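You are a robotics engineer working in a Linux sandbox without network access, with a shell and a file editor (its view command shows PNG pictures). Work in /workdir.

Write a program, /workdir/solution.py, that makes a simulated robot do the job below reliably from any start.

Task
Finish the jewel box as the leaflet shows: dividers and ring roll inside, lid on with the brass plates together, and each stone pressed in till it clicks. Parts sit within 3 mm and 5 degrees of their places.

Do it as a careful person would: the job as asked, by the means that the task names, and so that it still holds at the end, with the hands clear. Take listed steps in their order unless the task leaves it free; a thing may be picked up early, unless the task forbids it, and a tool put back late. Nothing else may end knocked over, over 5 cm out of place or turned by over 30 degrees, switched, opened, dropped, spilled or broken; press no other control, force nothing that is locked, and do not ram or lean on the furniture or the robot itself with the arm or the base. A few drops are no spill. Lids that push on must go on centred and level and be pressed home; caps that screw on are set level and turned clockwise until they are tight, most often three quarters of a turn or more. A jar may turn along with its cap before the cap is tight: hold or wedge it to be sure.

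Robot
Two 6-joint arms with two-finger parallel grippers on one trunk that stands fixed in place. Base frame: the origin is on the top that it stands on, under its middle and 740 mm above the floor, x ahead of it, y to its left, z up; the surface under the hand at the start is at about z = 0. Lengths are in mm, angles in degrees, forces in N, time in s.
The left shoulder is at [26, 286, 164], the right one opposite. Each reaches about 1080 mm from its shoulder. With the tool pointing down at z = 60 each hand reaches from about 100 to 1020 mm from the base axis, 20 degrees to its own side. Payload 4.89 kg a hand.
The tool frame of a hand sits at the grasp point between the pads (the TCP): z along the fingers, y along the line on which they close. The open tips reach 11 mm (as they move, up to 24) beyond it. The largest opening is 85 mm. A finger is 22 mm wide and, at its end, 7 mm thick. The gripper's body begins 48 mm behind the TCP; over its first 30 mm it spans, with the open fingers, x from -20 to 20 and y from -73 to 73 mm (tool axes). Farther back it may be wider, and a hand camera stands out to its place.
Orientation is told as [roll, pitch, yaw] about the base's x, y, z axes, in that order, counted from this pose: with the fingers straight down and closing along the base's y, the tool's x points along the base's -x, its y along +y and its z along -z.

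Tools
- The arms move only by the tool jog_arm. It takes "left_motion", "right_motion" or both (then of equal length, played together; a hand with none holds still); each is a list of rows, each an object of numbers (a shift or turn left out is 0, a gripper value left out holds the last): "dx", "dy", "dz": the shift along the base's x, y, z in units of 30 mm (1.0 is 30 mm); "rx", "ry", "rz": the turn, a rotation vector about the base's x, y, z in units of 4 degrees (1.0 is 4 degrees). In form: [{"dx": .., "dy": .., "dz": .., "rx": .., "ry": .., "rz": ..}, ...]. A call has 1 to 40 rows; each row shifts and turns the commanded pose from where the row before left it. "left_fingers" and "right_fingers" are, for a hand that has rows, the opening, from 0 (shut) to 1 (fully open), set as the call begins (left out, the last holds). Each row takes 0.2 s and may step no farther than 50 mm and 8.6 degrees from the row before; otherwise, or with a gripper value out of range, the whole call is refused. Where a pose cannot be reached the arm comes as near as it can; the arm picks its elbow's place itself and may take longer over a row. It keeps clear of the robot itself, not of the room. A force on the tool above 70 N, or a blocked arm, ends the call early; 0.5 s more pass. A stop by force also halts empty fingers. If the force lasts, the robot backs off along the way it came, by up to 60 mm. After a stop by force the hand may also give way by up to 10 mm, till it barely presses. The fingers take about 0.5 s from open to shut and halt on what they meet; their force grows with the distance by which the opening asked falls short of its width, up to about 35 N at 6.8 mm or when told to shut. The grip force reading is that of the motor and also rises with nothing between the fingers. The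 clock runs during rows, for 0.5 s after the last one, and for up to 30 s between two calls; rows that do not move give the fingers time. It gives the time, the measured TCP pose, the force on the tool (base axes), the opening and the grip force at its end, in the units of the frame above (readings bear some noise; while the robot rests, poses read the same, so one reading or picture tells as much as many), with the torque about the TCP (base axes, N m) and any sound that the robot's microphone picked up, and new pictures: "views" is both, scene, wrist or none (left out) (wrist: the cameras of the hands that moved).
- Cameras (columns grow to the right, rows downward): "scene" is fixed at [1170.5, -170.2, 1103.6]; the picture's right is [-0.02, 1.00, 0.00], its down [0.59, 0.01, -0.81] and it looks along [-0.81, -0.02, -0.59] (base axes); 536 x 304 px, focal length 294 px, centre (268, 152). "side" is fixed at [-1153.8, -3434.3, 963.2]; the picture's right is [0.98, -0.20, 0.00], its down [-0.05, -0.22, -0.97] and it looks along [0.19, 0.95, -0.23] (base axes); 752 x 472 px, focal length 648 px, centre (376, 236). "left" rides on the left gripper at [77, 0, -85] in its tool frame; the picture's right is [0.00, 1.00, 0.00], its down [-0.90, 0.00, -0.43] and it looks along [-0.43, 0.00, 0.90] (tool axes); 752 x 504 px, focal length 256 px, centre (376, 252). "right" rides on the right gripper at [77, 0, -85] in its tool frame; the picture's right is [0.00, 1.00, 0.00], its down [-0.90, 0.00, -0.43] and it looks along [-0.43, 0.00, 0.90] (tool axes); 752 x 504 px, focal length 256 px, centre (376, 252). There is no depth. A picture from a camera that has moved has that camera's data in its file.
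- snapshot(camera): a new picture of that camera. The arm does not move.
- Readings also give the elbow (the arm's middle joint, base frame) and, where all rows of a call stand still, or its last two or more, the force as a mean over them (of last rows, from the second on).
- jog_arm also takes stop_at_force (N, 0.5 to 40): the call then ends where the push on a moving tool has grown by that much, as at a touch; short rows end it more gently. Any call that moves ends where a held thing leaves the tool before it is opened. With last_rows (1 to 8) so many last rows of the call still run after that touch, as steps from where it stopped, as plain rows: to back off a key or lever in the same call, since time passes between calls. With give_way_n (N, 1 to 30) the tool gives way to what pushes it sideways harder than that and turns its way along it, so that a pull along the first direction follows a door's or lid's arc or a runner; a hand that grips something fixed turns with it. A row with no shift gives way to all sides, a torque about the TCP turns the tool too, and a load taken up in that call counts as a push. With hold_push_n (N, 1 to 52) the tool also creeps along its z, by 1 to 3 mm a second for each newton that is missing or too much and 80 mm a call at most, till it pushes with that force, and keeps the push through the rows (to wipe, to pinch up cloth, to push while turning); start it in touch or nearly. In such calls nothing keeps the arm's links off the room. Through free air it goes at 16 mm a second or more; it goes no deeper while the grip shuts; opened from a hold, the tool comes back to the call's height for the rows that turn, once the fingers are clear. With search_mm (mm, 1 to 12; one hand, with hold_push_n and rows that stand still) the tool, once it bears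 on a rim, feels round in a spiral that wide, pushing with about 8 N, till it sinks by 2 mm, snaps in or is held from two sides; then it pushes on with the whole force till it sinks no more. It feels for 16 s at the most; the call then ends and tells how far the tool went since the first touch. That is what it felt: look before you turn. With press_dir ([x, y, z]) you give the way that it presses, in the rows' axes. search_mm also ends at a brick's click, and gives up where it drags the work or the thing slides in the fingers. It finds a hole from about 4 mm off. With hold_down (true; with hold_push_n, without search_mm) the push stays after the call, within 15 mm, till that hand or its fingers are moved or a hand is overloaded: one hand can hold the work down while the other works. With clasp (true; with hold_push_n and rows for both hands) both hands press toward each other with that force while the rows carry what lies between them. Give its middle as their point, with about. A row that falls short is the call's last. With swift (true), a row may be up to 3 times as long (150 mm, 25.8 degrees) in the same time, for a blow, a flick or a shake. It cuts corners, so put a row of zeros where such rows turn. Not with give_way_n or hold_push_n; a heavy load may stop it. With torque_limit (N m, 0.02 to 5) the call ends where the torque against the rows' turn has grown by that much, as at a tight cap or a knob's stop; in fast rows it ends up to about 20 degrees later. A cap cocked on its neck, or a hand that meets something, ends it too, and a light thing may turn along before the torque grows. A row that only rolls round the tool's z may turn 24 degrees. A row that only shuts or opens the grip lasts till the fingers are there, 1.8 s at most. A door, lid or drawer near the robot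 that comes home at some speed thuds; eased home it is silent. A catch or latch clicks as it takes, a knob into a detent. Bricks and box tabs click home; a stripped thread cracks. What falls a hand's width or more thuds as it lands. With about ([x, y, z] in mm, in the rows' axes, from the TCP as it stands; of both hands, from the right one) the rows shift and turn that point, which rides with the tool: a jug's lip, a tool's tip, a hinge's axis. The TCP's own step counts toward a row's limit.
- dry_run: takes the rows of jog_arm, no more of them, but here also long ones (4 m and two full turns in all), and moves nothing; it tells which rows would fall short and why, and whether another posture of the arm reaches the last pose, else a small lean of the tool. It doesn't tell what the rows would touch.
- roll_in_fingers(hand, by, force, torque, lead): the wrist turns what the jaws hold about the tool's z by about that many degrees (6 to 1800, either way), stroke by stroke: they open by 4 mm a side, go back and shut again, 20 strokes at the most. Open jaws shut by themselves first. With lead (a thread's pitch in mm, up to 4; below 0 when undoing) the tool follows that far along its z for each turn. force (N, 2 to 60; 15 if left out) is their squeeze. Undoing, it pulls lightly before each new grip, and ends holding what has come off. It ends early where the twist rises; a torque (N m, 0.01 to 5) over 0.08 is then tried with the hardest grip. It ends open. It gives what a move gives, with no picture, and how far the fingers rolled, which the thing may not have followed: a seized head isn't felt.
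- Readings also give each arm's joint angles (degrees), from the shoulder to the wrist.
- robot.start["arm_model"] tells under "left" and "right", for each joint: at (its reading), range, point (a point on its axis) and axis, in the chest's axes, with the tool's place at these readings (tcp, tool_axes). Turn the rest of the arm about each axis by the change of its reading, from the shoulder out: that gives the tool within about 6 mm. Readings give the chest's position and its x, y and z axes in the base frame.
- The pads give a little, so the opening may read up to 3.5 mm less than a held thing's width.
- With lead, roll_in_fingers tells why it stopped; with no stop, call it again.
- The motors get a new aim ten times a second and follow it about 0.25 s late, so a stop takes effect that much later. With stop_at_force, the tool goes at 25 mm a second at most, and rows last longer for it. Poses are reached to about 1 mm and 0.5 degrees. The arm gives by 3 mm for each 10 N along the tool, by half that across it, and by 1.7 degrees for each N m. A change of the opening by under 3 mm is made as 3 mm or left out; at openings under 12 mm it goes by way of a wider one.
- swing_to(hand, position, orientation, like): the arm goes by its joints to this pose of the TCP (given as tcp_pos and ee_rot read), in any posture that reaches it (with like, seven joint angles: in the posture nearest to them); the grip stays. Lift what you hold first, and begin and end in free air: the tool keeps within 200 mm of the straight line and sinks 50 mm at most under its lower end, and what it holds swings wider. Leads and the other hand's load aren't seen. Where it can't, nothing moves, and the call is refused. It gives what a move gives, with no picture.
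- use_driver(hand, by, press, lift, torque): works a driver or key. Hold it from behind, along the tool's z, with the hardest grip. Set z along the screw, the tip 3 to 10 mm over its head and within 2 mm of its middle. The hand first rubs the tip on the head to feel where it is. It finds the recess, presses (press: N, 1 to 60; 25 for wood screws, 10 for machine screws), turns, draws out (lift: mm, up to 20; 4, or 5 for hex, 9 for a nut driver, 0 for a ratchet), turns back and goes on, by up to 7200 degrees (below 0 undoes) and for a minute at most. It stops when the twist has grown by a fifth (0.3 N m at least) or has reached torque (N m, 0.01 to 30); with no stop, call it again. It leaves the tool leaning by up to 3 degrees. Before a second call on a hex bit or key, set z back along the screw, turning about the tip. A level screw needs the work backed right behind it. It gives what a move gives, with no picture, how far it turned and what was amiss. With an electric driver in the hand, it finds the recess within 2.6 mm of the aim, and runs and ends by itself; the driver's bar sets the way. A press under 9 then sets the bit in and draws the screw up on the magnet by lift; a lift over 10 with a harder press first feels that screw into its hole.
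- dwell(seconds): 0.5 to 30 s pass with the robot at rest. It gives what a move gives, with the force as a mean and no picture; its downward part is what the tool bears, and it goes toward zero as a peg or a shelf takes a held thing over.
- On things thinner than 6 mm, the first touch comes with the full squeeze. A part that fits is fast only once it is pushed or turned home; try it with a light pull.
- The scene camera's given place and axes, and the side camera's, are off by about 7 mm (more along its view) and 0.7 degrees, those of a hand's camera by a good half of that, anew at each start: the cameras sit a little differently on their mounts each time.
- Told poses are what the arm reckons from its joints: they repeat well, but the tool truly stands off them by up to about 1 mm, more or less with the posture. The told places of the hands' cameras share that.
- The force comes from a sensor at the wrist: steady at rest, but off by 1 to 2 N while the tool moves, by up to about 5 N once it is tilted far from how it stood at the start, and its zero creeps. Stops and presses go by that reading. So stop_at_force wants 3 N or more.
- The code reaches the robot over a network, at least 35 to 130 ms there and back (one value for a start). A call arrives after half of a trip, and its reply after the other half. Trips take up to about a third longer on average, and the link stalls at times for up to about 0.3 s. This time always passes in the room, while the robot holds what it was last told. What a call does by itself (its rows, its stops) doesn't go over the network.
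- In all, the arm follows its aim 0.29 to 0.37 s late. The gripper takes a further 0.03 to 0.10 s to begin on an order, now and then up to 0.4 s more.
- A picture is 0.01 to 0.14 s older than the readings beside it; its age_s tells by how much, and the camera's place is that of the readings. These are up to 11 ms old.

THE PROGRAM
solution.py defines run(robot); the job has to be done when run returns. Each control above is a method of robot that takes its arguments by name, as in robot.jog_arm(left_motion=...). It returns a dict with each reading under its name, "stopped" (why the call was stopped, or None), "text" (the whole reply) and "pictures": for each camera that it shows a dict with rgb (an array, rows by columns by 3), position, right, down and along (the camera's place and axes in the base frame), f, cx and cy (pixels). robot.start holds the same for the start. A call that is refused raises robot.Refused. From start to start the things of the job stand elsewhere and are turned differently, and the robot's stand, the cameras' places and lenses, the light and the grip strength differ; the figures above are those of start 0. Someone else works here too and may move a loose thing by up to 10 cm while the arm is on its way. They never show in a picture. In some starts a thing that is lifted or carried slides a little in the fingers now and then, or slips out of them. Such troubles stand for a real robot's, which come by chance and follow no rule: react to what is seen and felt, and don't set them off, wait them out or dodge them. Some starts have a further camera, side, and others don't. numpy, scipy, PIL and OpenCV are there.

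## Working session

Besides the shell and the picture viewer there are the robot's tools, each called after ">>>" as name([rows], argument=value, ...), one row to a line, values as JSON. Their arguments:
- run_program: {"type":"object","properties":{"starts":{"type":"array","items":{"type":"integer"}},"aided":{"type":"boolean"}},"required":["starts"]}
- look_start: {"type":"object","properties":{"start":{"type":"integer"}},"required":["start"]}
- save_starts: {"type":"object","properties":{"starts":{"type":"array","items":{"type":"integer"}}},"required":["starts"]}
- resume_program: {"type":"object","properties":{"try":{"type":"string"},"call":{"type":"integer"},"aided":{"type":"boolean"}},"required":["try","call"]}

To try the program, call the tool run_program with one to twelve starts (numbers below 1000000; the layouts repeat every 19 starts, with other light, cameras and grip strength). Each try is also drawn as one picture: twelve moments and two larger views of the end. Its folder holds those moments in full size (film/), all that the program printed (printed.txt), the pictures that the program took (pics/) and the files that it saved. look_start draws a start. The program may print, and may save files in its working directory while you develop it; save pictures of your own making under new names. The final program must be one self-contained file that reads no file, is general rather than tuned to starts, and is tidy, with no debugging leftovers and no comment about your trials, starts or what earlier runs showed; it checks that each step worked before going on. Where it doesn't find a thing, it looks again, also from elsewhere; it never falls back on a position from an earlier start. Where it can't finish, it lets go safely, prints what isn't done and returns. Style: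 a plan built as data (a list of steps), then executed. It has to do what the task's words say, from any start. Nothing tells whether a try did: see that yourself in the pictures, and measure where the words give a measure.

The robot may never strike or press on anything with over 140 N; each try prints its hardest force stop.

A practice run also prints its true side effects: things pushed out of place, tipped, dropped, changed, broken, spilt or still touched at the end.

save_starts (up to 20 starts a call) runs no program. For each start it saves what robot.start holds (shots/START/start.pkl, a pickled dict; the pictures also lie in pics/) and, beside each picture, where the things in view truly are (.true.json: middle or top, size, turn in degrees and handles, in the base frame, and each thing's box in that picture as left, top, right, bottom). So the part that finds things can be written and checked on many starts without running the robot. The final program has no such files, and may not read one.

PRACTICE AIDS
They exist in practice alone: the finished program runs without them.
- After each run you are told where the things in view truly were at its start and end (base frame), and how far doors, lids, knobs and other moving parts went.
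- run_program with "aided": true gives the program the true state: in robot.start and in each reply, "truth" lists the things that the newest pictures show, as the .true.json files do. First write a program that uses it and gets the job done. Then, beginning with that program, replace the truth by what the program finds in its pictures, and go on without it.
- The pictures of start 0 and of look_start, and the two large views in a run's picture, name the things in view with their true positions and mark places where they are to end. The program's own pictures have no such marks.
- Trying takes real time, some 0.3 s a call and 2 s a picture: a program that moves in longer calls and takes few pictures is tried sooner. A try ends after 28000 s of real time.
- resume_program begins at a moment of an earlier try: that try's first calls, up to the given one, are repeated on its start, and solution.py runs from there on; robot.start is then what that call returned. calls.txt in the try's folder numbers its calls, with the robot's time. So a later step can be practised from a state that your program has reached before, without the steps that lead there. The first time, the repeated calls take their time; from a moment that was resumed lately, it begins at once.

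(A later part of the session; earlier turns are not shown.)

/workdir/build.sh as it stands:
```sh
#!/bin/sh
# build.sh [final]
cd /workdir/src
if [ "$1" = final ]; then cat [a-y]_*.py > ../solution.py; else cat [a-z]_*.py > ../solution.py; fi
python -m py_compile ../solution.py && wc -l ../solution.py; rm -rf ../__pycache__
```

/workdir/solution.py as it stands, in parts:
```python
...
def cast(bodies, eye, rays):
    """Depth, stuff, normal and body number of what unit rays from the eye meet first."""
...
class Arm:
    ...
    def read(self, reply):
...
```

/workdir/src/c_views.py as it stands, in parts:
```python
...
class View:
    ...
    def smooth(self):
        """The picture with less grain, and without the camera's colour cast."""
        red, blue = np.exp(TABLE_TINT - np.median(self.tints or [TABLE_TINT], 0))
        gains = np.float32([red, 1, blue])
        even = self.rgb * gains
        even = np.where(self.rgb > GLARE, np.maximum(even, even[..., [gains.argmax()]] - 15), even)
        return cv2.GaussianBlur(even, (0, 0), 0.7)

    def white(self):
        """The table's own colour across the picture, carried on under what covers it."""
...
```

```bash
cd /workdir; cat src/f_arm.py src/g_grips.py
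```

```text
# ---------------------------------------------------------------- the arms

DOWN = np.diag([-1.0, 1, -1, 1])     # the tool pointing down, closing along y
HIGH = 340                           # a TCP height that clears everything on the table
CLEAR = 58                           # the height that hand and load keep to on their way
OPEN_TABLE = np.array([420, 0])      # well away from the mast and from both arms' feet
Posture = namedtuple("Posture", "fine radius spin joints")


@lru_cache(None)
def outline_points(shape):
    return np.vstack([shape.edges[::2, 0], shape.skin[0], shape.points])


def between(start, goal, share, extra_turn=0):
    """Tool poses at these shares of the straight way: yaw and lean change evenly."""
    def split(pose):
        x, y, z, w = Rotation.from_matrix((pose @ DOWN)[:3, :3]).as_quat()
        yaw = np.degrees(2 * np.arctan2(z, w))
        return yaw, turn_of(turn(z=-yaw) @ pose @ DOWN)

    (yaw, lean), (last_yaw, last_lean) = split(start), split(goal)
    swing = wrapped(last_yaw - yaw) + extra_turn
    return np.array([shift(*(start[:3, 3] + s * (goal - start)[:3, 3])) @ turn(z=yaw + s * swing) @
                     turn(*(lean + s * (last_lean - lean))) @ DOWN for s in share])


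def steps_of(path):
    """The shifts and rotation vectors from each pose of a path to the next."""
    turns = path[1:, :3, :3] @ path[:-1, :3, :3].transpose(0, 2, 1)
    return np.diff(path[:, :3, 3], axis=0), Rotation.from_matrix(turns).as_rotvec(degrees=True)


def paced(path, stride, twist):
    """The same way in even steps of at most `stride` mm and `twist` degrees, eased at the ends."""
    shifts, turns = steps_of(path)
    clock = np.r_[0, np.cumsum(np.maximum(norm(shifts, axis=1) / stride,
                                          norm(turns, axis=1) / twist) + 1e-9)]
    sizes = np.r_[0.4, np.ones(int(np.ceil(max(clock[-1] - 0.8, 0)))), 0.4]
    poses = [path[0]]
    for moment in np.cumsum(sizes) / sizes.sum() * clock[-1]:
        k = min(np.searchsorted(clock, moment), len(clock) - 1) - 1
        share = (moment - clock[k]) / (clock[k + 1] - clock[k])
        poses.append(placed(turn(*(share * turns[k])) @ path[k], path[k, :3, 3] + share * shifts[k]))
    return np.array(poses)


def rows_of(path):
    return [dict(zip(("dx", "dy", "dz", "rx", "ry", "rz"), map(float, np.r_[way / 30, twist / 4])))
            for way, twist in zip(*steps_of(path))]


class Arm:
    """One arm with its hand and camera."""

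    def __init__(self, robot, side):
        self.robot, self.side, self.sign = robot, side, 1 if side == "left" else -1
        self.base = np.array(robot.start["arm_model"][side]["point"][0])
        self.lens, self.tints = np.zeros(6), []
        self.calibrated = self.parked = False
        self.load = self.hold = None      # the thing in the fingers and its pose in the tool frame
        self.clicked = False              # whether the last sound was of a stone going home
        self.dead_ends = []               # tool poses that the arm has failed to get to
        self.read(robot.start)

    def read(self, reply):
        self.pose = shift(*reply[self.side + "_tcp_pos"])
        self.pose[:3, :3] = Rotation.from_euler("xyz", reply[self.side + "_ee_rot"], True).as_matrix()
        self.pose = self.pose @ DOWN
        self.opening = float(np.clip(reply[self.side + "_width"], 0, 85))
        heard = str(reply.get("heard"))
        if "snap" in heard or "pop" in heard:
            self.clicked = heard.rfind("snap") > heard.rfind("pop")
        if self.load:
            self.load.pose = self.pose @ self.hold

    def posture(self, poses):
        """Whether the arm can take these tool poses, and where its wrist and forearm then are."""
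        along, across = poses[:, :3, 2], -poses[:, :3, 0]
        wrist = poses[:, :3, 3] - 242 * along
        x, y, _ = (wrist - self.base).T
        radius = np.minimum(np.hypot(x, y), norm((wrist + 112 * along - self.base)[:, :2], axis=1))
        heading = np.arctan2(y, x) + self.sign * np.arcsin(np.minimum(134 / np.hypot(x, y), 1))
        ahead = np.c_[np.cos(heading), np.sin(heading), 0 * x]
        left = np.cross([0, 0, 1], ahead)
        axis = unit(np.cross(along, left))
        knuckle = wrist - 100 * axis
        out, up = ((knuckle - self.base) * ahead).sum(1), knuckle[:, 2] - 164
        bend = np.arccos(np.clip((out ** 2 + up ** 2 - 425 ** 2 - 392 ** 2) / (2 * 425 * 392), -1, 1))
        rise = np.arctan2(up, out) + np.arctan2(392 * np.sin(bend), 425 + 392 * np.cos(bend))
        spin = np.degrees(np.arctan2((np.cross(across, axis) * along).sum(1), (axis * across).sum(1)))
        fine = ((radius > 210) & (bend > 0.25) & (bend < 2.8) & (abs(spin) < 172) &
                (abs((along * left).sum(1)) < 0.9))
        elbow = self.base + [0, 0, 164] + 425 * (ahead * np.cos(rise)[:, None] +
                                                 np.outer(np.sin(rise), [0, 0, 1]))
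        forearm = knuckle + 127 * self.sign * left
        joints = [wrist + 50 * along, wrist, wrist - 45 * along, knuckle, (knuckle + forearm) / 2]
        joints += [forearm + share * (elbow - forearm) for share in (0, 0.2, 0.4, 0.6)]
        joints += [elbow - aside * self.sign * left for aside in (70, 140, 180)]
        return Posture(fine, radius, spin, np.stack(joints, 1))

    def links_gap(self, posture, terrain):
        return terrain.gap(posture.joints, 45) - 45

    def route(self, goal, terrain, start=None, opening=None, load=None):
        """A clear path to a tool pose, or None.  It passes over what is known and over CLEAR."""
        if any(alike(goal, pose, 15, 10) for pose in self.dead_ends):
            return None
        start = self.pose if start is None else start
        points = outline_points(hand_shape(round(self.opening if opening is None else opening)))
        if load is not None:
            points = np.vstack([points, load])
        way = (goal - start)[:3, 3] * [1, 1, 0]
        share = np.linspace(0, 1, 14 + int(norm(way) / 14))
        best, margin = (np.inf, None), 22 if load is None else 15
        for extra_turn in (0, 360, -360):
            straight = between(start, goal, share, extra_turn)
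            for bulge in (0, 0.2, -0.2, 0.45, -0.45):
                path = straight.copy()
                path[:, :3, 3] += np.outer(bulge * np.sin(np.pi * share), np.cross([0, 0, 1], way))
                posture = self.posture(path)
                if not posture.fine[1:].all() or abs(np.diff(posture.spin)).max() > 90:
                    continue
                swept = apply(path, points)
                gap = np.minimum(terrain.gap(swept, 14), self.links_gap(posture, terrain))
                lack = np.maximum(margin - gap, CLEAR - swept[..., 2].min(1))
                need = path[:, 2, 3] + np.maximum(lack, 0)
                shifts, turns = steps_of(path)
                run = np.r_[0, np.cumsum(norm(shifts[:, :2], axis=1) + 1.5 * norm(turns, axis=1))]
                path[:, 2, 3] = (need - np.maximum(abs(run[:, None] - run) - 15, 0)).max(1)
                cost = run[-1] + 4 * path[:, 2, 3].mean() + 3 * np.maximum(250 - posture.radius, 0).max()
                if cost < best[0] and need.max() < 480 and self.posture(path).fine[1:].all():
                    best = cost, np.array([start, *path, goal])
                    if not bulge and posture.radius.min() > 250 and need.max() < max(need[0], need[-1]) + 60:
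                        break
        return best[1]

    def reaches(self, path):
        """Asks the robot whether it can follow a path that begins at the tool."""
        coarse = np.array(path)[np.unique(np.linspace(0, len(path) - 1, 40).round().astype(int))]
        try:
            reply = self.robot.dry_run(**{self.side + "_motion": rows_of(coarse)})
        except self.robot.Refused:
            return False
        return "fall short" not in reply["text"]

    def jog(self, rows, fingers=None, **options):
        """Runs rows; tells why they were stopped early, if they were."""
        if fingers is not None:
            options[self.side + "_fingers"] = float(np.clip(fingers / 85, 0, 1))
        width = self.opening
        for first in range(0, len(rows), 40):
            reply = self.robot.jog_arm(**{self.side + "_motion": rows[first:first + 40]}, **options)
            self.read(reply)
            if self.load and fingers is None and (self.opening < 0.5 * width or
                                                  "left the tool" in (reply["stopped"] or "")):
                part, self.load = self.load, None
                part.lose()
                raise Trouble(f"the {part.name} slipped out of the fingers")
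            if reply["stopped"]:
                return reply["stopped"]
        return None

    def follow(self, path, stride=None, fingers=None):
        """Moves along a path through free air."""
        stride = stride or (26 if self.load else 45)
        rows = rows_of(paced(np.array(path), stride, 6 if self.load else 8))
        stopped = self.jog(rows + [{"dx": 0.0}], fingers)
        if stopped or not alike(self.pose, path[-1], 5, 3):
            if not stopped or "blocked" in stopped:
                self.dead_ends.append(path[-1])
            self.rise(40)
            raise Trouble("the hand was stopped on its way" if stopped else "the arm fell short")

    def go(self, goal, stride=None, fingers=None):
        self.follow([self.pose, goal], stride, fingers)

    def aim(self, goal, within=(0.4, 0.4, 2)):
        """Goes to a pose close by, and again while it lands too far off in x, y or z."""
        for _ in range(4):
            if (abs(self.pose - goal)[:3, 3] < within).all() and norm(turn_of(self.pose @ inv(goal))) < 0.3:
                break
            self.go(goal, 15)

    def feel(self, goal, force, stride=4):
        """Moves straight to a pose but stops at a touch; tells whether it touched."""
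        rows = rows_of(paced(np.array([self.pose, goal]), stride, 2))
        return bool(self.jog(rows, stop_at_force=force))

    def wiggle(self, twist, force, floor=None):
        """Bears lightly on what the held part has met; circles and twists so that it can drop in.

        With a floor it goes in short bursts, and ends once the tool has sunk to that height.
        """
        sizes = np.r_[0, np.linspace(0.25, 1, 36), 0.4, 0]
        rows = rows_of(np.array([
            shift(2 * size * np.cos(0.8 * k), 2 * size * np.sin(0.8 * k)) @
            placed(turn(z=twist * size * np.sin(1.3 * k)) @ self.pose, self.pose[:3, 3])
            for k, size in enumerate(sizes)]))
        burst = len(rows) if floor is None else 4
        for first in range(0, len(rows), burst):
            if floor is None or self.pose[2, 3] > floor:
                self.jog(rows[first:first + burst], hold_push_n=force, press_dir=[0, 0, -1])

    def press(self, *forces):
        """Presses straight down with each force in turn, till a click is heard."""
        for force in forces:
            if not self.clicked:
                self.feel(shift(z=-force / 3 - 14) @ self.pose, force, 1.5)

    def draw_back(self, distance):
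        """Moves back along the fingers."""
        self.jog(rows_of(paced(np.array([self.pose, self.pose @ shift(z=-distance)]), 20, 8)))

    def rise(self, distance):
        """Moves straight up or, where the robot's own body is in the way, back along the fingers."""
        goal = shift(z=distance) @ self.pose
        self.jog(rows_of(paced(np.array([self.pose, goal]), 12, 8)))
        if (goal - self.pose)[2, 3] > 0.55 * distance:
            self.draw_back(distance)

    def set_fingers(self, opening):
        self.jog([{"dx": 0.0}] * 3, opening)

    def release(self, opening):
        self.load = None
        self.set_fingers(opening)

    def arc(self, top, heading):
        """A path from a high pose round the arm's own base, at whose end the tool points down."""
        x, y, _ = top[:3, 3] - self.base
        first, radius = np.degrees(np.arctan2(y, x)), np.hypot(x, y)
        spin = self.posture(top[None]).spin[0]
        share = np.linspace(0, 1, 30)
        level = between(turn(z=-first) @ top, DOWN, share)
        if abs(spin + wrapped(-yaw_of(level[0] @ DOWN))) > 90:
            level = between(turn(z=-first) @ top, DOWN, share, -360 * np.sign(spin))
        return [shift(*self.base) @ turn(z=first + s * (heading - first)) @
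                placed(pose, [radius + min(2 * s, 1) * (450 - radius), 0, top[2, 3] + s * (HIGH - top[2, 3])])
                for s, pose in zip(share, level)]

    def swing(self, heading):
        """Rises, toward the open table if the robot is in the way, and swings to a heading."""
        here, height = self.pose[:2, 3], max(HIGH, self.pose[2, 3])
        tops = [placed(self.pose, [*(here + share * (OPEN_TABLE - here)), height])
                for share in (0, 0.3, 0.6, 1)]
        paths = [[*between(self.pose, top, np.linspace(0, 1, 9)), *self.arc(top, heading)] for top in tops]
        self.follow(next(filter(self.reaches, paths), paths[0]))

    def look(self):
        picture = self.robot.snapshot(camera=self.side)["pictures"][self.side]
        return View(picture, self.lens, self.opening, self.tints)


# ---------------------------------------------------------------- ways to hold a part

Grip = namedtuple("Grip", "tool width cost")      # the tool's pose in the part's frame
Move = namedtuple("Move", "cost grip opening goal final")
Hold = namedtuple("Hold", "widths tips offsets leans")

# For seating a part: the width across each direction of closing, the finger tips' height over
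# the part's foot, and how far off its middle and how leaning the fingers may be.
HOLDS = {
    "short divider": Hold({0: 6}, 11, (0, 20, -20), (0, 20, -20)),
    "long divider": Hold({0: 6}, 11, (0, 15, 35, -45), (0, 20, -20)),
    "ring roll": Hold({0: 36}, 10, (0,), (0,)),
    "lid": Hold({yaw: 20 for yaw in range(0, 180, 15)}, 25.5, (0,), (0, 15, -15)),
    "oval": Hold({0: 32, 90: 22}, 4.6, (0,), (0,)),
    "round": Hold({yaw: 21 for yaw in range(0, 180, 15)}, 4.6, (0,), (0,)),
    "square": Hold({0: 19, 90: 19}, 4.6, (0,), (0,)),
}


@lru_cache(None)
def seating_grips(kind):
    hold, grips = HOLDS[kind], []
    for (yaw, width), side, offset, lean in product(hold.widths.items(), (0, 180), hold.offsets,
                                                    hold.leans):
        slant = np.radians(lean)
        tips = shift(offset - 9 * np.tan(slant), 0, hold.tips + 11 * abs(np.sin(slant)))
        tool = turn(z=yaw) @ tips @ turn(y=lean) @ turn(z=side) @ DOWN @ shift(z=-tip_reach(width))
        grips.append(Grip(tool, width, abs(offset) / 2 + abs(lean) + 3 * (width - min(hold.widths.values()))))
    return grips


@lru_cache(None)
def dense_points(shape):
    return np.vstack([solid.skin(max(0.7, shape.radius / 40))[0] for solid in shape.solids])


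def shifting_grips(shape, pose, goal, terrain):
    """Grips by which a part can be taken as it lies and be set down as in the goal.

    As a last resort the fingers close askew on a stone, which turns it square to them.
    """
    cloud, ups, grips = dense_points(shape), np.array([pose[2, :3], goal[2, :3]]), []
    lowest = (cloud @ ups.T).min(0) + (1.5, -2.5 if tilt_of(goal) < 1 else 0.5)
    closings = [turn(z=yaw) for yaw in range(0, 360, 15 if len(shape.spins) > 4 else 90)]
    askew = [placed(inv(pose), 0) @ turn(z=yaw) for yaw in range(0, 360, 15)]
    steepest, least, offsets = 61, 0.25, (0, 1.5, -1.5, 3, -3, 6, -6)
    if shape.radius > 40:
        closings, askew = closings + [turn(x=90), turn(x=-90)], []
        steepest, least, offsets = 76, 0.08, (0, 6, -6, 15, -15, 25, -25, 33, -33)
    for closing, price in [*product(closings, [0]), *product(askew, [150])]:
        across = cloud @ closing[:3, 1]
        width = np.ptp(across)
        if width > 81 or (abs(ups @ closing[:3, 1]) > (0.75, 0.1)).any():
            continue
        faces = [cloud[side > side.max() - (3 if price else 0.8)] for side in (across, -across)]
        tips = np.array(list(product((-11, 11), span(width / 2 + 9), [0])))
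        hand = outline_points(hand_shape(round(min(width + 8, 85))))
        fingers = hand[hand[:, 2] > -20] - [0, 0, tip_reach(width)]
        for lean in range(0, 360, 15):
            frame = shift(*shape.centre) @ closing @ turn(y=lean) @ DOWN
            downs = -ups @ frame[:3, 2]
            tilts = np.degrees(np.arccos(np.clip(downs, -1, 1)))
            if tilts.max() > steepest:
                continue
            pads, best = [apply(inv(frame), face) for face in faces], (least, None)
            for offset in offsets:
                heights = (apply(frame @ shift(offset), tips) @ ups.T).min(0) - lowest
                depths = min(12, *heights / downs) - np.arange(0, 24, 1.5)
                trials = apply(pose @ frame @ shift(offset), fingers + np.outer(depths, [0, 0, 1])[:, None])
                depth = max(depths[terrain.gap(trials, 1) > 0.3], default=-np.inf)
                covered = min(((abs(pad[:, 0] - offset) < 11) & (pad[:, 2] < depth)).mean() for pad in pads)
                covered = min(1, covered * max(1, np.ptp(pads[0][:, 0]) / 22)) - abs(offset) / 200
                if covered > best[0]:
                    best = covered, frame @ shift(offset, 0, depth - tip_reach(width))
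            if best[1] is not None:
                cost = price + 60 * (1 - best[0]) + (tilts ** 2).sum() / 200 + width / 4
                grips.append(Grip(best[1], width, cost))
    return grips


def strain(arm, tools, opening, terrain):
    """The cost of these tool poses: endless where they cannot be taken, high where it is tight."""
    posture = arm.posture(tools)
    points = apply(tools, outline_points(hand_shape(round(opening))))
    cost = np.maximum(260 - posture.radius, 0) / 2 + np.maximum(abs(posture.spin) - 60, 0) / 12
    for margin, price in ((1, np.inf), (4, 25), (9, 10), (16, 4)):
        cost = cost + np.where(terrain.gap(points, margin) < 0, price, 0)
    fine = (posture.fine & arm.posture(tools @ shift(z=-60)).fine &
            (arm.links_gap(posture, terrain) > 5))
    return np.where(fine, cost, np.inf)


def pick_options(arm, pose, grips, terrain):
    """(cost, grip, opening) for the grips by which the arm can take a part, cheapest first."""
    options = []
    for width in {round(grip.width) for grip in grips}:
        some = [grip for grip in grips if round(grip.width) == width]
        tools = np.array([pose @ grip.tool for grip in some])
        wide, narrow = min(width + 18, 85), min(width + 8, 85)
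        costs = strain(arm, tools, wide, terrain), strain(arm, tools, narrow, terrain) + 20
        options += [(min(a, b) + grip.cost, grip, wide if a <= b else narrow)
                    for a, b, grip in zip(*costs, some) if min(a, b) < np.inf]
    return sorted(options, key=itemgetter(0))


def release_pose(kind, tool, width, terrain):
    """Where the tool lets go: at the seat, or just above it if the fingers do not fit beside it."""
    if kind != "ring roll":
        return tool
    fingers = apply(tool, outline_points(hand_shape(round(width + 8))))
    return shift(z=2 - terrain.gap(fingers, 2)) @ tool


def seating_moves(arm, part, seat, terrain):
    """Moves that take the part straight to its seat."""
    moves = []
    for (cost, grip, opening), spin in product(pick_options(arm, part.pose, seating_grips(part.kind),
                                                            terrain), part.shape.spins):
        moves.append(Move(cost, grip, opening, seat @ turn(z=spin), True))
    costs = np.full(len(moves), np.inf)
    for width in {move.grip.width for move in moves}:
        some = [k for k, move in enumerate(moves) if move.grip.width == width]
        tools = np.array([release_pose(part.kind, moves[k].goal @ moves[k].grip.tool, width, terrain)
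                          for k in some])
        picks = np.array([part.pose @ moves[k].grip.tool for k in some])
        costs[some] = (strain(arm, tools, width + 8, terrain) +
                       abs(arm.posture(tools).spin - arm.posture(picks).spin) / 20)
    return [move._replace(cost=move.cost + cost) for move, cost in zip(moves, costs) if cost < np.inf]


def free_spots(part, arms, terrain):
    """Bare places near the part that both arms reach, the best first."""
    spots = np.array(list(product(range(130, 560, 15), range(-330, 340, 15), [0])), float)
    reach = int(part.shape.radius)
    crowding = sum(terrain.under(spots, reach + margin) > 0 for margin in (8, 25, 45, 65))
    cost = norm(spots - part.centre, axis=1) + np.choose(crowding, [0, 100, 300, 900, np.inf])
    cost += 4 * np.maximum(220 - norm(spots, axis=1), 0)
    for arm in arms:
        cost += 8 * np.maximum(300 - norm(spots - arm.base, axis=1), 0)
    chosen = []
    while len(chosen) < 6 and cost.min() < np.inf:
        chosen.append(spots[cost.argmin()])
        cost[norm(spots - chosen[-1], axis=1) < 60] = np.inf
    return chosen


def ways_to_lie(shape, spots):
    """For each way of lying, the best first: a cost, and the poses on all spots."""
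    for rank, rest in enumerate(shape.rests if spots else ()):
        poses = np.array([resting(shape, rest, yaw, spot) for spot in spots for yaw in range(0, 360, 30)])
        spins = shape.spins[::1 + len(shape.spins) // 12] if rest not in (UPRIGHT, UPSIDE_DOWN) else [0]
        yield 200 + 150 * rank, [poses @ turn(z=spin) for spin in spins]


def put_options(arm, tools, width, spin, terrain):
    """(cost, tool pose) for those of these poses at which the arm can let go, cheapest first."""
    drop = np.maximum(0.5 - apply(tools, hand_shape(round(width)).points)[..., 2].min(1), 0)
    tools = tools + drop[:, None, None] * (shift(z=1) - shift())
    costs = (strain(arm, tools, min(width + 10, 85), terrain) + np.where(drop < 4.5, 3 * drop, np.inf) +
             abs(arm.posture(tools).spin - spin) / 20 + np.linspace(0, 30, len(tools)))
    return [(costs[k], tools[k]) for k in np.argsort(costs) if costs[k] < np.inf]


def shifting_moves(arm, part, goals, terrain):
    """Moves that set the part down in one of these poses, which all have the same side up."""
    grips = (seating_grips("lid") if part.kind == "lid" else
             shifting_grips(part.shape, part.pose, goals[0], terrain))
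    moves = []
    for cost, grip, opening in pick_options(arm, part.pose, grips, terrain)[:30]:
        spin = arm.posture((part.pose @ grip.tool)[None]).spin
        moves += [Move(cost + more, grip, opening, tool @ inv(grip.tool), False)
                  for more, tool in put_options(arm, goals @ grip.tool, grip.width, spin, terrain)[:3]]
    return moves


def moves_for(arm, part, seat, spots, terrain):
    """The arm's moves that bring a part to its seat, and then those to a better place; the best first."""
    if tilt_of(part.pose) < 6:
        yield from sorted(seating_moves(arm, part, seat, terrain), key=lambda move: move.cost)[:40]
    for detour, variants in ways_to_lie(part.shape, spots):
        moves = [move._replace(cost=move.cost + detour)
                 for goals in variants for move in shifting_moves(arm, part, goals, terrain)]
        yield from sorted(moves, key=lambda move: move.cost)[:90]
```

```bash
cd /workdir; cat src/h_eyes.py
```

```text
# ---------------------------------------------------------------- moving about and looking

MAST = Shape([tower(ellipse(48, 48), [(1, 0), (1, 55)], "black"), block((-150, 45), 20, (0, 900), "black")])
ARM_FOOT = Shape([tower(ellipse(76, 76), [(1, 0), (1, 100)], "black"),
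                  tower(ellipse(62, 62), [(1, 0), (1, 235)], "black")])
NEXT_PLACE = Shape([block((170, 800), (-740, -620), (0, 270), "black"),     # someone else's work
                    block((460, 800), (-620, -480), (0, 270), "black")])
SURVEY = [(440, 250, 0), (440, -200, 0), (280, -230, 12), (270, 90, 12)]   # TCP x, y and pitch
VARIATIONS = [(0, 0, 0, -20), (30, -60, -20, 30), (-40, -150, -60, -45), (-20, 70, -60, 5)]   # x, y, z, yaw
SLOTS = 26


class Room(Terrain):
    """The terrain, and over it the bracket that juts out of the mast."""

    def gap(self, points, margin=0):
        x, y, z = np.moveaxis(points, -1, 0)
        at_bracket = (x < 72 + margin) & (abs(y) < 27 + margin) & (z > 90 - margin)
        return np.minimum(super().gap(points, margin), np.where(at_bracket, z - 110, np.inf).min(-1))


class Station:
    """The two arms, of which one works at a time, and what their cameras have seen."""

    def __init__(self, robot):
        self.arms = [Arm(robot, "left"), Arm(robot, "right")]
        self.fixtures = [(MAST, shift()), (NEXT_PLACE, shift()),
                         *[(ARM_FOOT, shift(*arm.base)) for arm in self.arms]]
        kinds = ["box", "leaflet", "lid", "tray", "bead", "board", "rack", "long divider",
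                 "short divider", "ring roll"] + [kind for kind, cups in CUPS.items() for _ in cups]
        self.scene = Scene([Thing(kind) for kind in kinds])
        self.surveys = 0

    @property
    def other_arm(self):
        return self.arms[self.arm is self.arms[0]]

    @property
    def oriented(self):
        """Whether the table has been looked over with a calibrated camera."""
        return any(arm.calibrated for arm in self.arms)

    def thing(self, kind):
        return next(thing for thing in self.scene.things if thing.kind == kind)

    def terrain(self, *left_out):
        return Room(self.scene.bodies(self.arm.load, *left_out) + self.fixtures)

    def way_to(self, goal, fingers=None, terrain=None):
        arm = self.arm
        load = None
        if arm.load:      # it may have swung in the fingers
            load = np.vstack([apply(turn(y=swing) @ arm.hold, outline_points(arm.load.shape)[::2])
                              for swing in (-12, 0, 12)])
        path = arm.route(goal, terrain or self.terrain(), opening=fingers, load=load)
        return path if path is not None and arm.reaches(path) else None

    def starts(self):
        """Yields twice: with the hand where it is, and after it has drawn back over the open table."""
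        yield
        self.arm.swing(-25 * self.arm.sign)
        yield

    def travel(self, *goals):
        """Goes to the first of these tool poses to which there is a way, and gives that pose."""
        terrain = self.terrain()
        for _ in self.starts():
            for goal in goals:
                path = self.way_to(goal, terrain=terrain)
                if path is not None:
                    self.arm.follow(path)
                    return goal
        raise OutOfReach("there is no clear way for the hand")

    def park(self, arm):
        if not arm.parked:
            arm.swing(140 * arm.sign)
            arm.parked = True

    def use(self, arm):
        """Parks the other arm behind the robot and brings this one out."""
        self.park(self.other_arm if arm is self.arm else self.arm)
        self.arm = arm
        if arm.parked:
            arm.swing(-25 * arm.sign)
            arm.parked = False

    def look(self):
        """Takes a picture and follows up anything that is no longer where it was."""
        view = self.arm.look()
        for thing in self.scene.things if self.arm.calibrated else ():
            if thing.pose is not None and thing.base is None and thing is not self.arm.load:
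                self.scene.follow(thing, view)
        return view

    def lookouts(self, thing, slant, earlier, facing, terrain):
        """Tool poses from which the camera sees a thing or its last place at this slant, the best first."""
        arm, lost = self.arm, thing.pose is None
        target, radius = (thing.last_seen * [1, 1, 0], 330) if lost else (thing.centre, thing.shape.radius)
        others = self.scene.bodies(thing, thing.base) + self.fixtures
        pitch, yaws = min(0, 25.4 + (12 if radius < 25 else -6) - slant), np.arange(0, 360, 15)
        sights = np.array([(turn(z=yaw) @ turn(y=-slant))[:3, 2] for yaw in yaws])
        faults = 400.0 * (cast(others, target + [0, 0, 4], sights)[0] < 250)
        for view in earlier:
            faults += 900 * np.maximum(sights @ unit(view.eye - target) - 0.7, 0)
        if facing is not None:
            faults += 900 * (1 - abs(np.cos(np.radians(yaws - facing))))
        distances = np.array([170, 215, 280]) + radius / 3
        tools = np.array([shift(*target + distance * sight) @ turn(z=yaw) @ turn(y=pitch) @ DOWN @
                          shift(*-MOUNT[:3, 3])
                          for yaw, sight in zip(yaws, sights) for distance in distances])
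        spins = arm.posture(np.array([arm.pose, *tools])).spin
        costs = (strain(arm, shift(z=-18) @ tools, 85, terrain) + np.add.outer(faults, distances).ravel() +
                 abs(spins[1:] - spins[0]) / 3 + norm((tools - arm.pose)[:, :3, 3], axis=1) / 5)
        return [tools[k] for k in np.argsort(costs)[:16] if costs[k] < np.inf]

    def look_at(self, thing, slant, earlier=(), facing=None):
        """A close view of a thing from a new side, if possible at this slant from the vertical."""
        terrain, fingers = self.terrain(), None if self.arm.load else 85
        for _ in self.starts():
            for angle in (slant, 34, 56):
                for tool in self.lookouts(thing, angle, earlier, facing, terrain):
                    path = self.way_to(tool, fingers, terrain)
                    if path is not None:
                        self.arm.follow(path, fingers=fingers)
                        return self.look()
        raise OutOfReach(f"the {thing.name} cannot be looked at")

    def look_for(self, thing):
        """Searches round the place where a thing has gone missing."""
        views, thing.missing = [], False
        while thing.pose is None and len(views) < 3:
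            views.append(self.look_at(thing, 20 * bool(views), views))
            self.scene.find(thing, views, thing.last_seen, 130 + 60 * len(views))

    def survey(self, arm):
        """Looks over the whole table, each time from other places, and finds whatever is not known."""
        ahead, aside, up, yaw = VARIATIONS[self.surveys % len(VARIATIONS)]
        self.surveys, views = self.surveys + 1, []
        self.use(arm)
        arm.go(placed(arm.pose, [*arm.pose[:2, 3], HIGH]), fingers=85)
        for x, y, pitch in SURVEY:
            tool = (shift(x + ahead, (y + aside) * arm.sign, HIGH + up) @ turn(z=yaw * arm.sign) @
                    turn(y=pitch) @ DOWN)
            path = self.way_to(tool)
            if path is not None:
                arm.follow(path)
                views.append(self.look())
        if not views:
            raise OutOfReach("the table cannot be looked over")
        self.search(views)
        safe = self.thing("leaflet").pose is not None or self.surveys > 2     # to go in close
        if safe and not self.oriented and self.thing("box").pose is not None:
            self.calibrate(views)
            for thing in self.scene.things:
                if thing.kind != "box":
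                    thing.base = thing.own_pose = None
            self.search(views)

    def search(self, views):
        box = self.thing("box")
        for thing in self.scene.things:
            if thing.pose is not None or thing.base is not None:
                continue
            if thing.kind == "leaflet" and box.pose is not None:
                self.scene.find(thing, views, box.centre, 520)
            elif not (thing.kind.endswith("divider") and self.find_in_rack(thing, views)):
                if self.scene.find(thing, views) and thing.kind in ("box", "lid", "rack", "board"):
                    if thing.level is None or thing.last_pose is None:
                        self.scene.settle(thing, views)

    def find_in_rack(self, divider, views, least=0.18):
        """Tries the divider in either slot of the rack; tells whether it stands there."""
        rack, shape = self.thing("rack"), divider.shape
        if rack.pose is None:
            return False
        others = self.scene.bodies(divider)
        taken = [thing.own_pose[1, 3] for thing in self.scene.riders(rack)]
        evidence = Evidence(shape, views, others)

        def merit(pose):
            return 3 * edge_support(shape, pose, views, others)[0] + evidence.agreement(pose)[0]

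        def fitted(lean):
            pose = upright @ shift(z=4) @ turn(x=lean) @ shift(z=-4)
            return fit([(shape, pose)], views, others, (5, 0.5, 0.5, 1, 0.3, 0.5), (3, 2, 1.5), rack.pose)[0]

        upright = max((rack.pose @ shift(x, y, 4) for x in range(-12, 13, 3) for y in span(SLOTS)
                       if all(y * other < 0 for other in taken)), key=merit)
        pose = fitted(0)
        if evidence.likeness(pose) < 0.6:
            pose = max([pose, *map(fitted, (6, -6, 12, -12))],
                       key=lambda pose: evidence.likeness(pose) - tilt_of(pose) / 100)
        if evidence.likeness(pose) < least:
            return False
        divider.base = rack
        divider.pose = pose
        return True

    def stands_in_rack(self, part, views):
        """Finds the rack's dividers anew in close views; tells whether this part is one of them."""
        rack, rough = self.thing("rack"), part.pose
        if not (part.kind.endswith("divider") and part.is_near(rack, 60)):
            return False
        self.refit(rack, views)
        dividers = [thing for thing in self.scene.things if thing.base is rack or thing is part]
        for divider in dividers:
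            divider.lose()
        for divider in dividers:
            self.find_in_rack(divider, views, 0.35 if divider is part else 0.18)
        if part.pose is None:
            part.pose = rough
        return part.base is rack

    @staticmethod
    def find_notch(divider, view):
        """Tells whether the notch shows, dark over the slot's edge; that decides which end is which."""
        face = 3 * np.sign(apply(inv(divider.pose), view.eye)[1])
        patches = np.array([list(product((x - 2, x, x + 2), [face], (10, 11.5))) for x in span(-CROSSING)])
        here, opposite = sample(view.colours, view.project(apply(divider.pose, patches)))[..., 0].mean(1)
        if opposite < here:
            divider.pose = divider.pose @ turn(z=180)
        return abs(here - opposite) > 0.3

    def calibrate(self, views=()):
        """Learns how the camera sits on the hand by looking at the box from several sides."""
        box, close = self.thing("box"), []
        for slant, side in ((32, 90), (8, 0), (32, 90), (25, 0)):
            close.append(self.look_at(box, slant, close, yaw_of(box.pose) + side))
        views, things = close + list(views), [box] if box.base is None else [box.base, box]
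        for reaches in ((22, 15, 10, 7, 5), (9, 6, 4, 2.5, 1.5)):
            if box.pose is None:
                raise Trouble("the box is not where it was")
            poses = fit([thing.body for thing in things], views, self.scene.bodies(*things), LEVEL,
                        reaches, calibrate=True)
            things[0].pose = poses[0]
        if box.base is None and not self.scene.riders(box):
            self.scene.settle(box, views)
        self.arm.calibrated = True

    def refit(self, thing, views, play=NEARLY_LEVEL):
        """Fits a known thing closely; gives the share of its edges that are there."""
        others = self.scene.bodies(thing)
        pose = fit([thing.body], views, others, play, (5, 3, 1.5))[0]
        support, total = edge_support(thing.shape, pose, views, others)
        thing.pose = pose
        return support / max(total, 1) + 0.35

    def track(self, thing, view):
        """Fits a thing in a close view, also if it has been moved; tells whether it is there."""
        def trial(pose):
            thing.pose = pose
            return self.refit(thing, [view]), thing.pose

        if thing.pose is None:
            return False
        quality, pose = trial(thing.pose)
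        if quality < 0.7:       # its edges may have been mixed up with each other
            thing.lose()
            starts = [pose, thing.pose] if self.scene.find(thing, [view], thing.last_seen) else [pose]
            shifts = [shift(), *(shift(x, y) for x, y in ellipse(7, 7, 4))]
            best = max((trial(start @ step) for start, step in product(starts, shifts)), key=itemgetter(0))
            quality, thing.pose = trial(best[1]) if best[0] > quality + 0.03 else (quality, pose)
            thing.missing = False
        if quality < 0.45:
            self.scene.doubt(thing)
        return thing.pose is not None

    def inspect(self, part):
        """Looks at a part closely, from as many sides as it takes to tell how it lies."""
        rack, views = self.thing("rack"), []
        for slant in (0, 48, 48, 48):
            broadside = part.base is rack or (part.kind.endswith("divider") and len(views) < 2)
            try:
                views.append(self.look_at(part, slant, views, yaw_of(part.pose) + 90 if broadside else None))
            except OutOfReach:
                if len(views) < 2:
                    raise
                break
            if len(views) == 1 and part.is_near(rack, 130):
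                self.track(rack, views[0])      # it is light, and easily nudged
            if part.pose is None:
                raise Trouble(f"the {part.name} is not where it was")
            if self.stands_in_rack(part, views):
                if part.kind == "short divider" or (slant and self.find_notch(part, views[-1])):
                    break
            else:
                likeness, lead = self.scene.settle(part, views)
                if likeness < 0.15:
                    self.scene.doubt(part)
                    raise Trouble(f"the {part.name} is not where it was")
                if lead > 100 and len(views) > (part.kind != "lid"):
                    break
        return views
```

```bash
cd /workdir; cat src/i_job.py
```

```text
# ---------------------------------------------------------------- the job

Step = namedtuple("Step", "kind base seat entry")    # entry: height over the seat at which it goes in
PLAN = [
    Step("short divider", "box", shift(CROSSING, 0, FLOOR) @ turn(z=90), RIM - FLOOR),
    Step("long divider", "box", shift(0, 0, FLOOR), RIM - FLOOR),
    Step("ring roll", "box", shift(26.5, 25, FLOOR), RIM - FLOOR),
    Step("lid", "box", shift(0, 0, LID_FOOT), RIM - LID_FOOT),
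    *[Step(kind, "lid", shift(x, y, LID_TOP), 4.5) for kind, cups in CUPS.items() for x, y in cups],
]
ATTEMPTS, SEATINGS = 30, 8     # how often a step is begun at the most, and its part lowered


class Job(Station):
    """Carries out the steps of the plan."""

    def __init__(self, robot):
        super().__init__(robot)
        self.setbacks = (Trouble, robot.Refused)
        self.seated = []
        self.doubts = 0      # how often the present part has seemed to slide
        self.fumbles = 0     # how many grips at it have failed in a row
        self.seatings = 0    # how often it has been lowered into its seat

    def seat_of(self, step):
        base = self.thing(step.base)
        if base.pose is None:
            raise Trouble(f"the {base.name} is not where it was")
        return base.pose @ step.seat

    def part_for(self, step):
        """The loose part of the step's kind that is nearest to its seat; looks for it if need be.

        A part that the arms keep failing to get to is left till later.
        """
        for surveyor in (self.arm, self.other_arm, None):
            parts = [thing for thing in self.scene.things if thing.kind == step.kind and
                     thing not in self.seated and thing.pose is not None]
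            if parts and self.oriented and self.thing(step.base).pose is not None:
                seat = self.seat_of(step)[:3, 3]
                return min(parts, key=lambda part: (len(part.shunned) // 6, norm(part.centre - seat)))
            if surveyor:
                self.survey(surveyor)
        raise Trouble(f"the {step.kind} or the {step.base} is not to be seen")

    def moves(self, arm, part, step):
        terrain = self.terrain(part)
        return moves_for(arm, part, self.seat_of(step), free_spots(part, self.arms, terrain), terrain)

    def choose_arm(self, part, step):
        def cost(arm):
            move = next(self.moves(arm, part, step), None)
            return (move.cost if move else 1500) + 70 * (arm is not self.arm) + 500 * part.shunned.count(arm)

        self.use(min(self.arms, key=cost))
        if not self.arm.calibrated:
            self.calibrate()

    def choose_move(self, part, step):
        """The best move that the robot says it can make, and the way to its start."""
        arm, terrain = self.arm, self.terrain()
        for _ in self.starts():
            ways = {}
            for move in self.moves(arm, part, step):
                grasp, put = part.pose @ move.grip.tool, move.goal @ move.grip.tool
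                if grasp.tobytes() not in ways:
                    way = arm.route(self.above(part, move), terrain, opening=move.opening)
                    ways[grasp.tobytes()] = way if way is not None and arm.reaches([*way, grasp]) else None
                way = ways[grasp.tobytes()]
                if way is None:
                    continue
                carry = arm.route(shift(z=50) @ put, terrain, way[-1], move.grip.width)
                if carry is not None and arm.reaches([*way[::4], *carry[::4], carry[-1], put]):
                    return move, way
        self.fumbles += 1
        raise OutOfReach(f"the {part.name} is out of reach")

    @staticmethod
    def above(part, move):
        return part.pose @ move.grip.tool @ shift(z=-(22 + part.shape.size[2]))

    def pick(self, part, move, way, views):
        arm = self.arm
        arm.follow(way, fingers=move.opening)
        before = part.pose
        view = self.look()
        play = 3, 3, 0.01 if abs(before[2, :3]).max() > 0.9998 else 0.5, 0.2, 0.2, 3
        if (part.pose is None or mismatch(part.shape, part.pose, before)[0] > 3 or
                self.refit(part, [view] + views[:1], play) < 0.2):
            raise Trouble(f"the {part.name} has moved")
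        grasp = part.pose @ move.grip.tool
        arm.aim(self.above(part, move), (1, 1, 3))
        self.fumbles += 1
        if arm.feel(grasp, 8, 5):
            arm.draw_back(40)
            raise Trouble(f"the fingers met something at the {part.name}")
        flat = np.ptp(apply(part.pose, part.shape.points)[:, 2]) < 13
        if flat and self.terrain(part).gap(apply(grasp, hand_shape(round(move.grip.width)).points)) < 3:
            arm.feel(shift(z=-7) @ grasp, 3, 1)     # the tips must be right down to get hold of it
        else:
            arm.aim(grasp, (1, 1, 0.7))
        off = (inv(arm.pose) @ grasp)[:3, 3]
        arm.set_fingers(0)
        if abs(arm.opening - move.grip.width) > 3:
            arm.set_fingers(move.opening)
            arm.draw_back(40)
            self.scene.doubt(part)
            raise Trouble(f"the fingers missed the {part.name}")
        self.fumbles = 0
        part.ride_on(None)
        part.taken_from.append(part.pose)
        arm.load, arm.hold = part, shift(off[0], 0, off[2]) @ inv(move.grip.tool)
        arm.rise(18)

    def has_slid(self, view):
        """Whether the held part shows elsewhere in the fingers than where it was gripped."""
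        arm, part = self.arm, self.arm.load
        shape, others, swivels = part.shape, self.scene.bodies(part), part.kind == "lid"
        evidence, play = Evidence(shape, [view], others), (2, 0.3, 0.01, 0.01, 0.01, 4 if swivels else 0.1)

        def trial(slide):
            pose = fit([(shape, view.tool @ slide @ arm.hold)], [view], others, play, frame=view.tool)[0]
            return evidence.likeness(pose), inv(view.tool) @ pose

        slides = [shift(x) for x in (0, 3, -3, 6, -6)] + [turn(z=yaw) for yaw in (5, -5)] * swivels
        _, hold = max(map(trial, slides), key=itemgetter(0))
        return not alike(hold @ shift(*shape.centre), arm.hold @ shift(*shape.centre), 2, 1.5)

    def set_down(self):
        """Sets the held part down on a bare spot: upright if the grip allows, else facing a new way."""
        arm, part, terrain = self.arm, self.arm.load, self.terrain()
        spin, tools = arm.posture(arm.pose[None]).spin, []

        def cost(option):
            pose = option[1] @ arm.hold
            repeats = sum(alike(pose, earlier, np.inf, 80) for earlier in part.taken_from)
            return option[0] + 100 * repeats * (tilt_of(pose) > 45)

        for _, variants in ways_to_lie(part.shape, free_spots(part, self.arms, terrain)):
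            options = [option for goals in variants
                       for option in put_options(arm, goals @ inv(arm.hold), arm.opening, spin, terrain)]
            tools += [tool for _, tool in sorted(options, key=cost)[:12]]
        goal = shift(z=-28) @ self.travel(*(shift(z=28) @ tool for tool in tools))
        arm.feel(shift(z=-6) @ goal, 4, 2)
        if (arm.pose - goal)[2, 3] > 2:      # one end has come down first
            arm.feel(shift(z=-4) @ goal, 14, 2)
        arm.release(arm.opening + 10)
        arm.draw_back(45)

    def line_up(self, step, tool_at):
        """Brings the held part just over its seat, as seen from there."""
        arm, base = self.arm, self.thing(step.base)
        height = max(step.entry + 14, 32)
        for _ in range(4):
            tool = tool_at(height)
            spots = [tool]
            if step.kind == "lid":     # the lid would hide the box
                back = 135 - apply(inv(tool) @ base.pose, base.shape.points)[:, 0].max()
                spots = [tool @ shift(-back, aside) for aside in (0, 110, -110)] + spots
            self.travel(*spots)
            view = self.look()
            if self.doubts < 3 and self.has_slid(view):
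                self.doubts += 1
                raise Trouble(f"the {arm.load.name} has slid in the fingers")
            if not self.track(base, view):
                self.look_for(base)
            elif norm((tool_at(height) - tool)[:3, 3]) < 8:
                if step.kind == "lid":
                    self.travel(tool_at(height))
                return arm.aim(tool_at(step.entry + 7))
        raise Trouble(f"the {base.name} is not seen clearly")

    def lower(self, step, tool_at):
        """Lowers the held part into its seat and presses it; tells whether to let go of it there."""
        arm, stone, lid = self.arm, step.kind in CUPS, step.kind == "lid"
        if step.kind == "ring roll":
            return not arm.feel(release_pose(step.kind, tool_at(0), arm.opening, self.terrain()), 5, 2)
        seated = tool_at(0)[2, 3]
        for wiggled in (False, True, True):
            if wiggled and lid:
                arm.wiggle(1, 3, floor=seated + 1.5)
            elif wiggled:
                arm.wiggle(5 if stone else 1, 4)
            if not arm.feel(placed(arm.pose, [*arm.pose[:2, 3], seated - 7]), 5, 0.8 if lid else 2):
                return False
            slack = 1.8 if lid and not wiggled else min(0.65 * step.entry, 8)
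            if stone and (wiggled or arm.pose[2, 3] < seated + slack):
                arm.press(18, 28)
            elif lid and arm.pose[2, 3] < seated + slack:
                arm.press(18)
            if arm.clicked or arm.pose[2, 3] < seated + slack:
                return True
        return stone

    def seat(self, step, part, move):
        arm = self.arm
        spin = inv(self.seat_of(step)) @ move.goal
        spin = turn(z=min(part.shape.spins, key=lambda angle: abs(wrapped(angle - yaw_of(spin)))))

        def tool_at(height):
            return shift(z=height) @ self.seat_of(step) @ spin @ inv(arm.hold)

        for _ in range(2):
            self.line_up(step, tool_at)
            self.seatings += 1
            went_in = self.lower(step, tool_at)
            if went_in:
                arm.release(arm.opening + 9)
                part.pose = self.seat_of(step) @ spin
            arm.rise((tool_at(step.entry + 30) - arm.pose)[2, 3])
            if went_in:
                return
        raise Trouble(f"the {part.name} does not go in")

    def lid_sits(self, lid):
        """Looks whether the lid is level, fully down and the right way round; then the box goes with it."""
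        box, views = self.thing("box"), []
        lid.pose = box.pose @ shift(z=LID_FOOT)
        for slant in (12, 45):
            views.append(self.look_at(lid, slant, views))
        if lid.pose is None:
            return False
        lid.pose = fit([lid.body], views, self.scene.bodies(lid, box), LEVEL, (18, 12, 8, 5))[0]
        quality = self.refit(lid, views, FREE)
        if quality < 0.4 or tilt_of(lid.pose) > 1.6 or abs(lid.pose[2, 3] - LID_FOOT) > 2:
            return False
        evidence = Evidence(lid.shape, views, self.scene.bodies(lid))
        if evidence.likeness(lid.pose @ turn(z=180)) > evidence.likeness(lid.pose):
            lid.pose = lid.pose @ turn(z=180)
            raise Trouble("the brass plates are not together")
        lid.pose, lid.level = shift(*lid.pose[:2, 3], LID_FOOT) @ turn(z=yaw_of(lid.pose)), LID_FOOT
        box.base, box.own_pose, box.missing = lid, shift(z=-LID_FOOT), False
        return True

    def sits(self, step, part):
        """Looks whether the part sits where it belongs."""
        base = self.thing(step.base)
        if step.kind == "lid":
            return self.lid_sits(part)
        part.pose = placed(part.pose, [*part.pose[:2, 3], self.seat_of(step)[2, 3]])
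        part.ride_on(base)
        view = self.look_at(part, 12)
        if not self.track(base, view):
            raise Trouble(f"the {base.name} is not where it was")
        if self.refit(part, [view], (5, 5, 1, 1, 1, 5)) > 0.3:
            distance, angle = mismatch(part.shape, part.pose, self.seat_of(step))
            if distance < 2.6 and angle < (8 if step.kind in CUPS else 4.5):
                return True
        part.ride_on(None)
        return False

    def poise_over(self, part):
        """Brings the shut fingers just over the middle of a part."""
        arm, terrain = self.arm, self.terrain()
        top = shift(*part.centre[:2], terrain.under(part.centre, 11) + tip_reach(0) + 6)
        tools = np.array([top @ turn(z=yaw) @ DOWN for yaw in range(0, 360, 30)])
        spins = arm.posture(np.array([arm.pose, *tools])).spin
        costs = strain(arm, tools, 0, terrain) + abs(spins[1:] - spins[0]) / 20
        arm.set_fingers(0)
        arm.aim(self.travel(*tools[np.argsort(costs)]))

    def click_in(self, stone):
        """Presses on a stone in its cup."""
        self.poise_over(stone)
        self.arm.press(22, 32, 40)
        self.arm.draw_back(30)

    def drag(self, part):
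        """Bears lightly on a part that is hemmed in, and draws it to where there is more room."""
        arm, terrain, skin = self.arm, self.terrain(part), apply(part.pose, part.shape.skin[0])

        def crowding(way):
            return sum(weight * np.maximum(terrain.under(points, margin) - points[:, 2], 0).mean()
                       for points, margin, weight in ((skin + way / 2, 0, 5), (skin + way, 0, 5),
                                                      (skin + way, 12, 1)))

        way = min((np.r_[distance * direction, 0] for distance in (8, 12, 18) for direction in ellipse(1, 1)),
                  key=crowding)
        self.poise_over(part)
        if arm.feel(shift(z=-22) @ arm.pose, 3, 2):
            arm.jog(rows_of(paced(np.array([arm.pose, shift(*way) @ arm.pose]), 1.5, 2)),
                    hold_push_n=3, press_dir=[0, 0, -1])
        arm.draw_back(40)

    def is_home(self, step, part):
        """Makes sure of a part that is at its seat: by sight, and a stone by its click."""
        if not self.arm.clicked:
            if not self.sits(step, part):
                return False
            if step.kind not in CUPS:
                return True
            self.click_in(part)
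        if self.arm.clicked:
            part.base, part.own_pose = self.thing(step.base), step.seat
        return self.arm.clicked

    def recover(self, step):
        """Looks for whatever has gone missing, and frees the hand."""
        for thing in self.scene.things:
            if thing.missing and thing.pose is None:
                self.look_for(thing)
        if self.arm.load:
            self.set_down()
            base = self.thing(step.base)
            self.track(base, self.look_at(base, 12))     # now that nothing hides it

    def attempt(self, step, part):
        """Brings a part to its seat, or a stage nearer; tells whether it is home."""
        if not self.arm.clicked:
            self.choose_arm(part, step)
            views = self.inspect(part)
            seat = placed(self.seat_of(step), [*self.seat_of(step)[:2, 3], part.pose[2, 3]])
            if np.less(mismatch(part.shape, part.pose, seat), (3, 10)).all() and self.is_home(step, part):
                return True
            if self.fumbles > 2 or not any(next(self.moves(arm, part, step), None) for arm in self.arms):
                self.fumbles = 0
                self.drag(part)
                return False
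            move, way = self.choose_move(part, step)
            self.pick(part, move, way, views)
            if not move.final:
                self.set_down()
                return False
            self.seat(step, part, move)
        return self.is_home(step, part)

    def perform(self, step):
        """Tries a step till it has worked; tells whether it has."""
        self.doubts = self.fumbles = self.seatings = 0
        for arm in self.arms:
            arm.clicked = False
        for _ in range(ATTEMPTS):
            part = None
            try:
                self.recover(step)
                part = self.part_for(step)
                if self.attempt(step, part):
                    self.seated.append(part)
                    return True
            except self.setbacks as trouble:
                print(f"{step.kind}: {trouble}")
                if part and isinstance(trouble, OutOfReach):
                    part.shunned.append(self.arm)
            if self.seatings >= SEATINGS:
                break
        return False

    def withdraw(self):
        """Sets down whatever is still held and takes the hand away from the work."""
        arm = self.arm
        try:
            if arm.load:
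                self.set_down()
        except self.setbacks:
            if arm.load:
                arm.feel(shift(z=-arm.pose[2, 3]) @ arm.pose, 5)
                arm.release(arm.opening + 10)
        try:
            arm.swing(20 * arm.sign)
        except self.setbacks as trouble:
            print("Withdrawing:", trouble)


def run(robot):
    job, not_done = Job(robot), []
    for step in PLAN:
        blocked = any(earlier.base == "box" for earlier in not_done)
        if blocked or not job.perform(step):
            not_done.append(step)
    job.withdraw()
    print("Not done: " + ", ".join(step.kind for step in not_done) if not_done else "The box is finished.")
```

```bash
cd /workdir; python - <<'EOF'
p='src/c_views.py'
s=open(p).read()
old='''        """The picture with less grain, and without the camera's colour cast."""
'''
new='''        """The picture with less grain and without the camera's colour cast; glare stays white."""
'''
assert old in s
open(p,'w').write(s.replace(old,new))
EOF
./build.sh final; cp solution.py tmp/sol_049.py; awk 'length>110' solution.py | wc -l; grep -n "open(\|pickle\|truth\|debug" solution.py
```

```text
2150 ../solution.py
0
```

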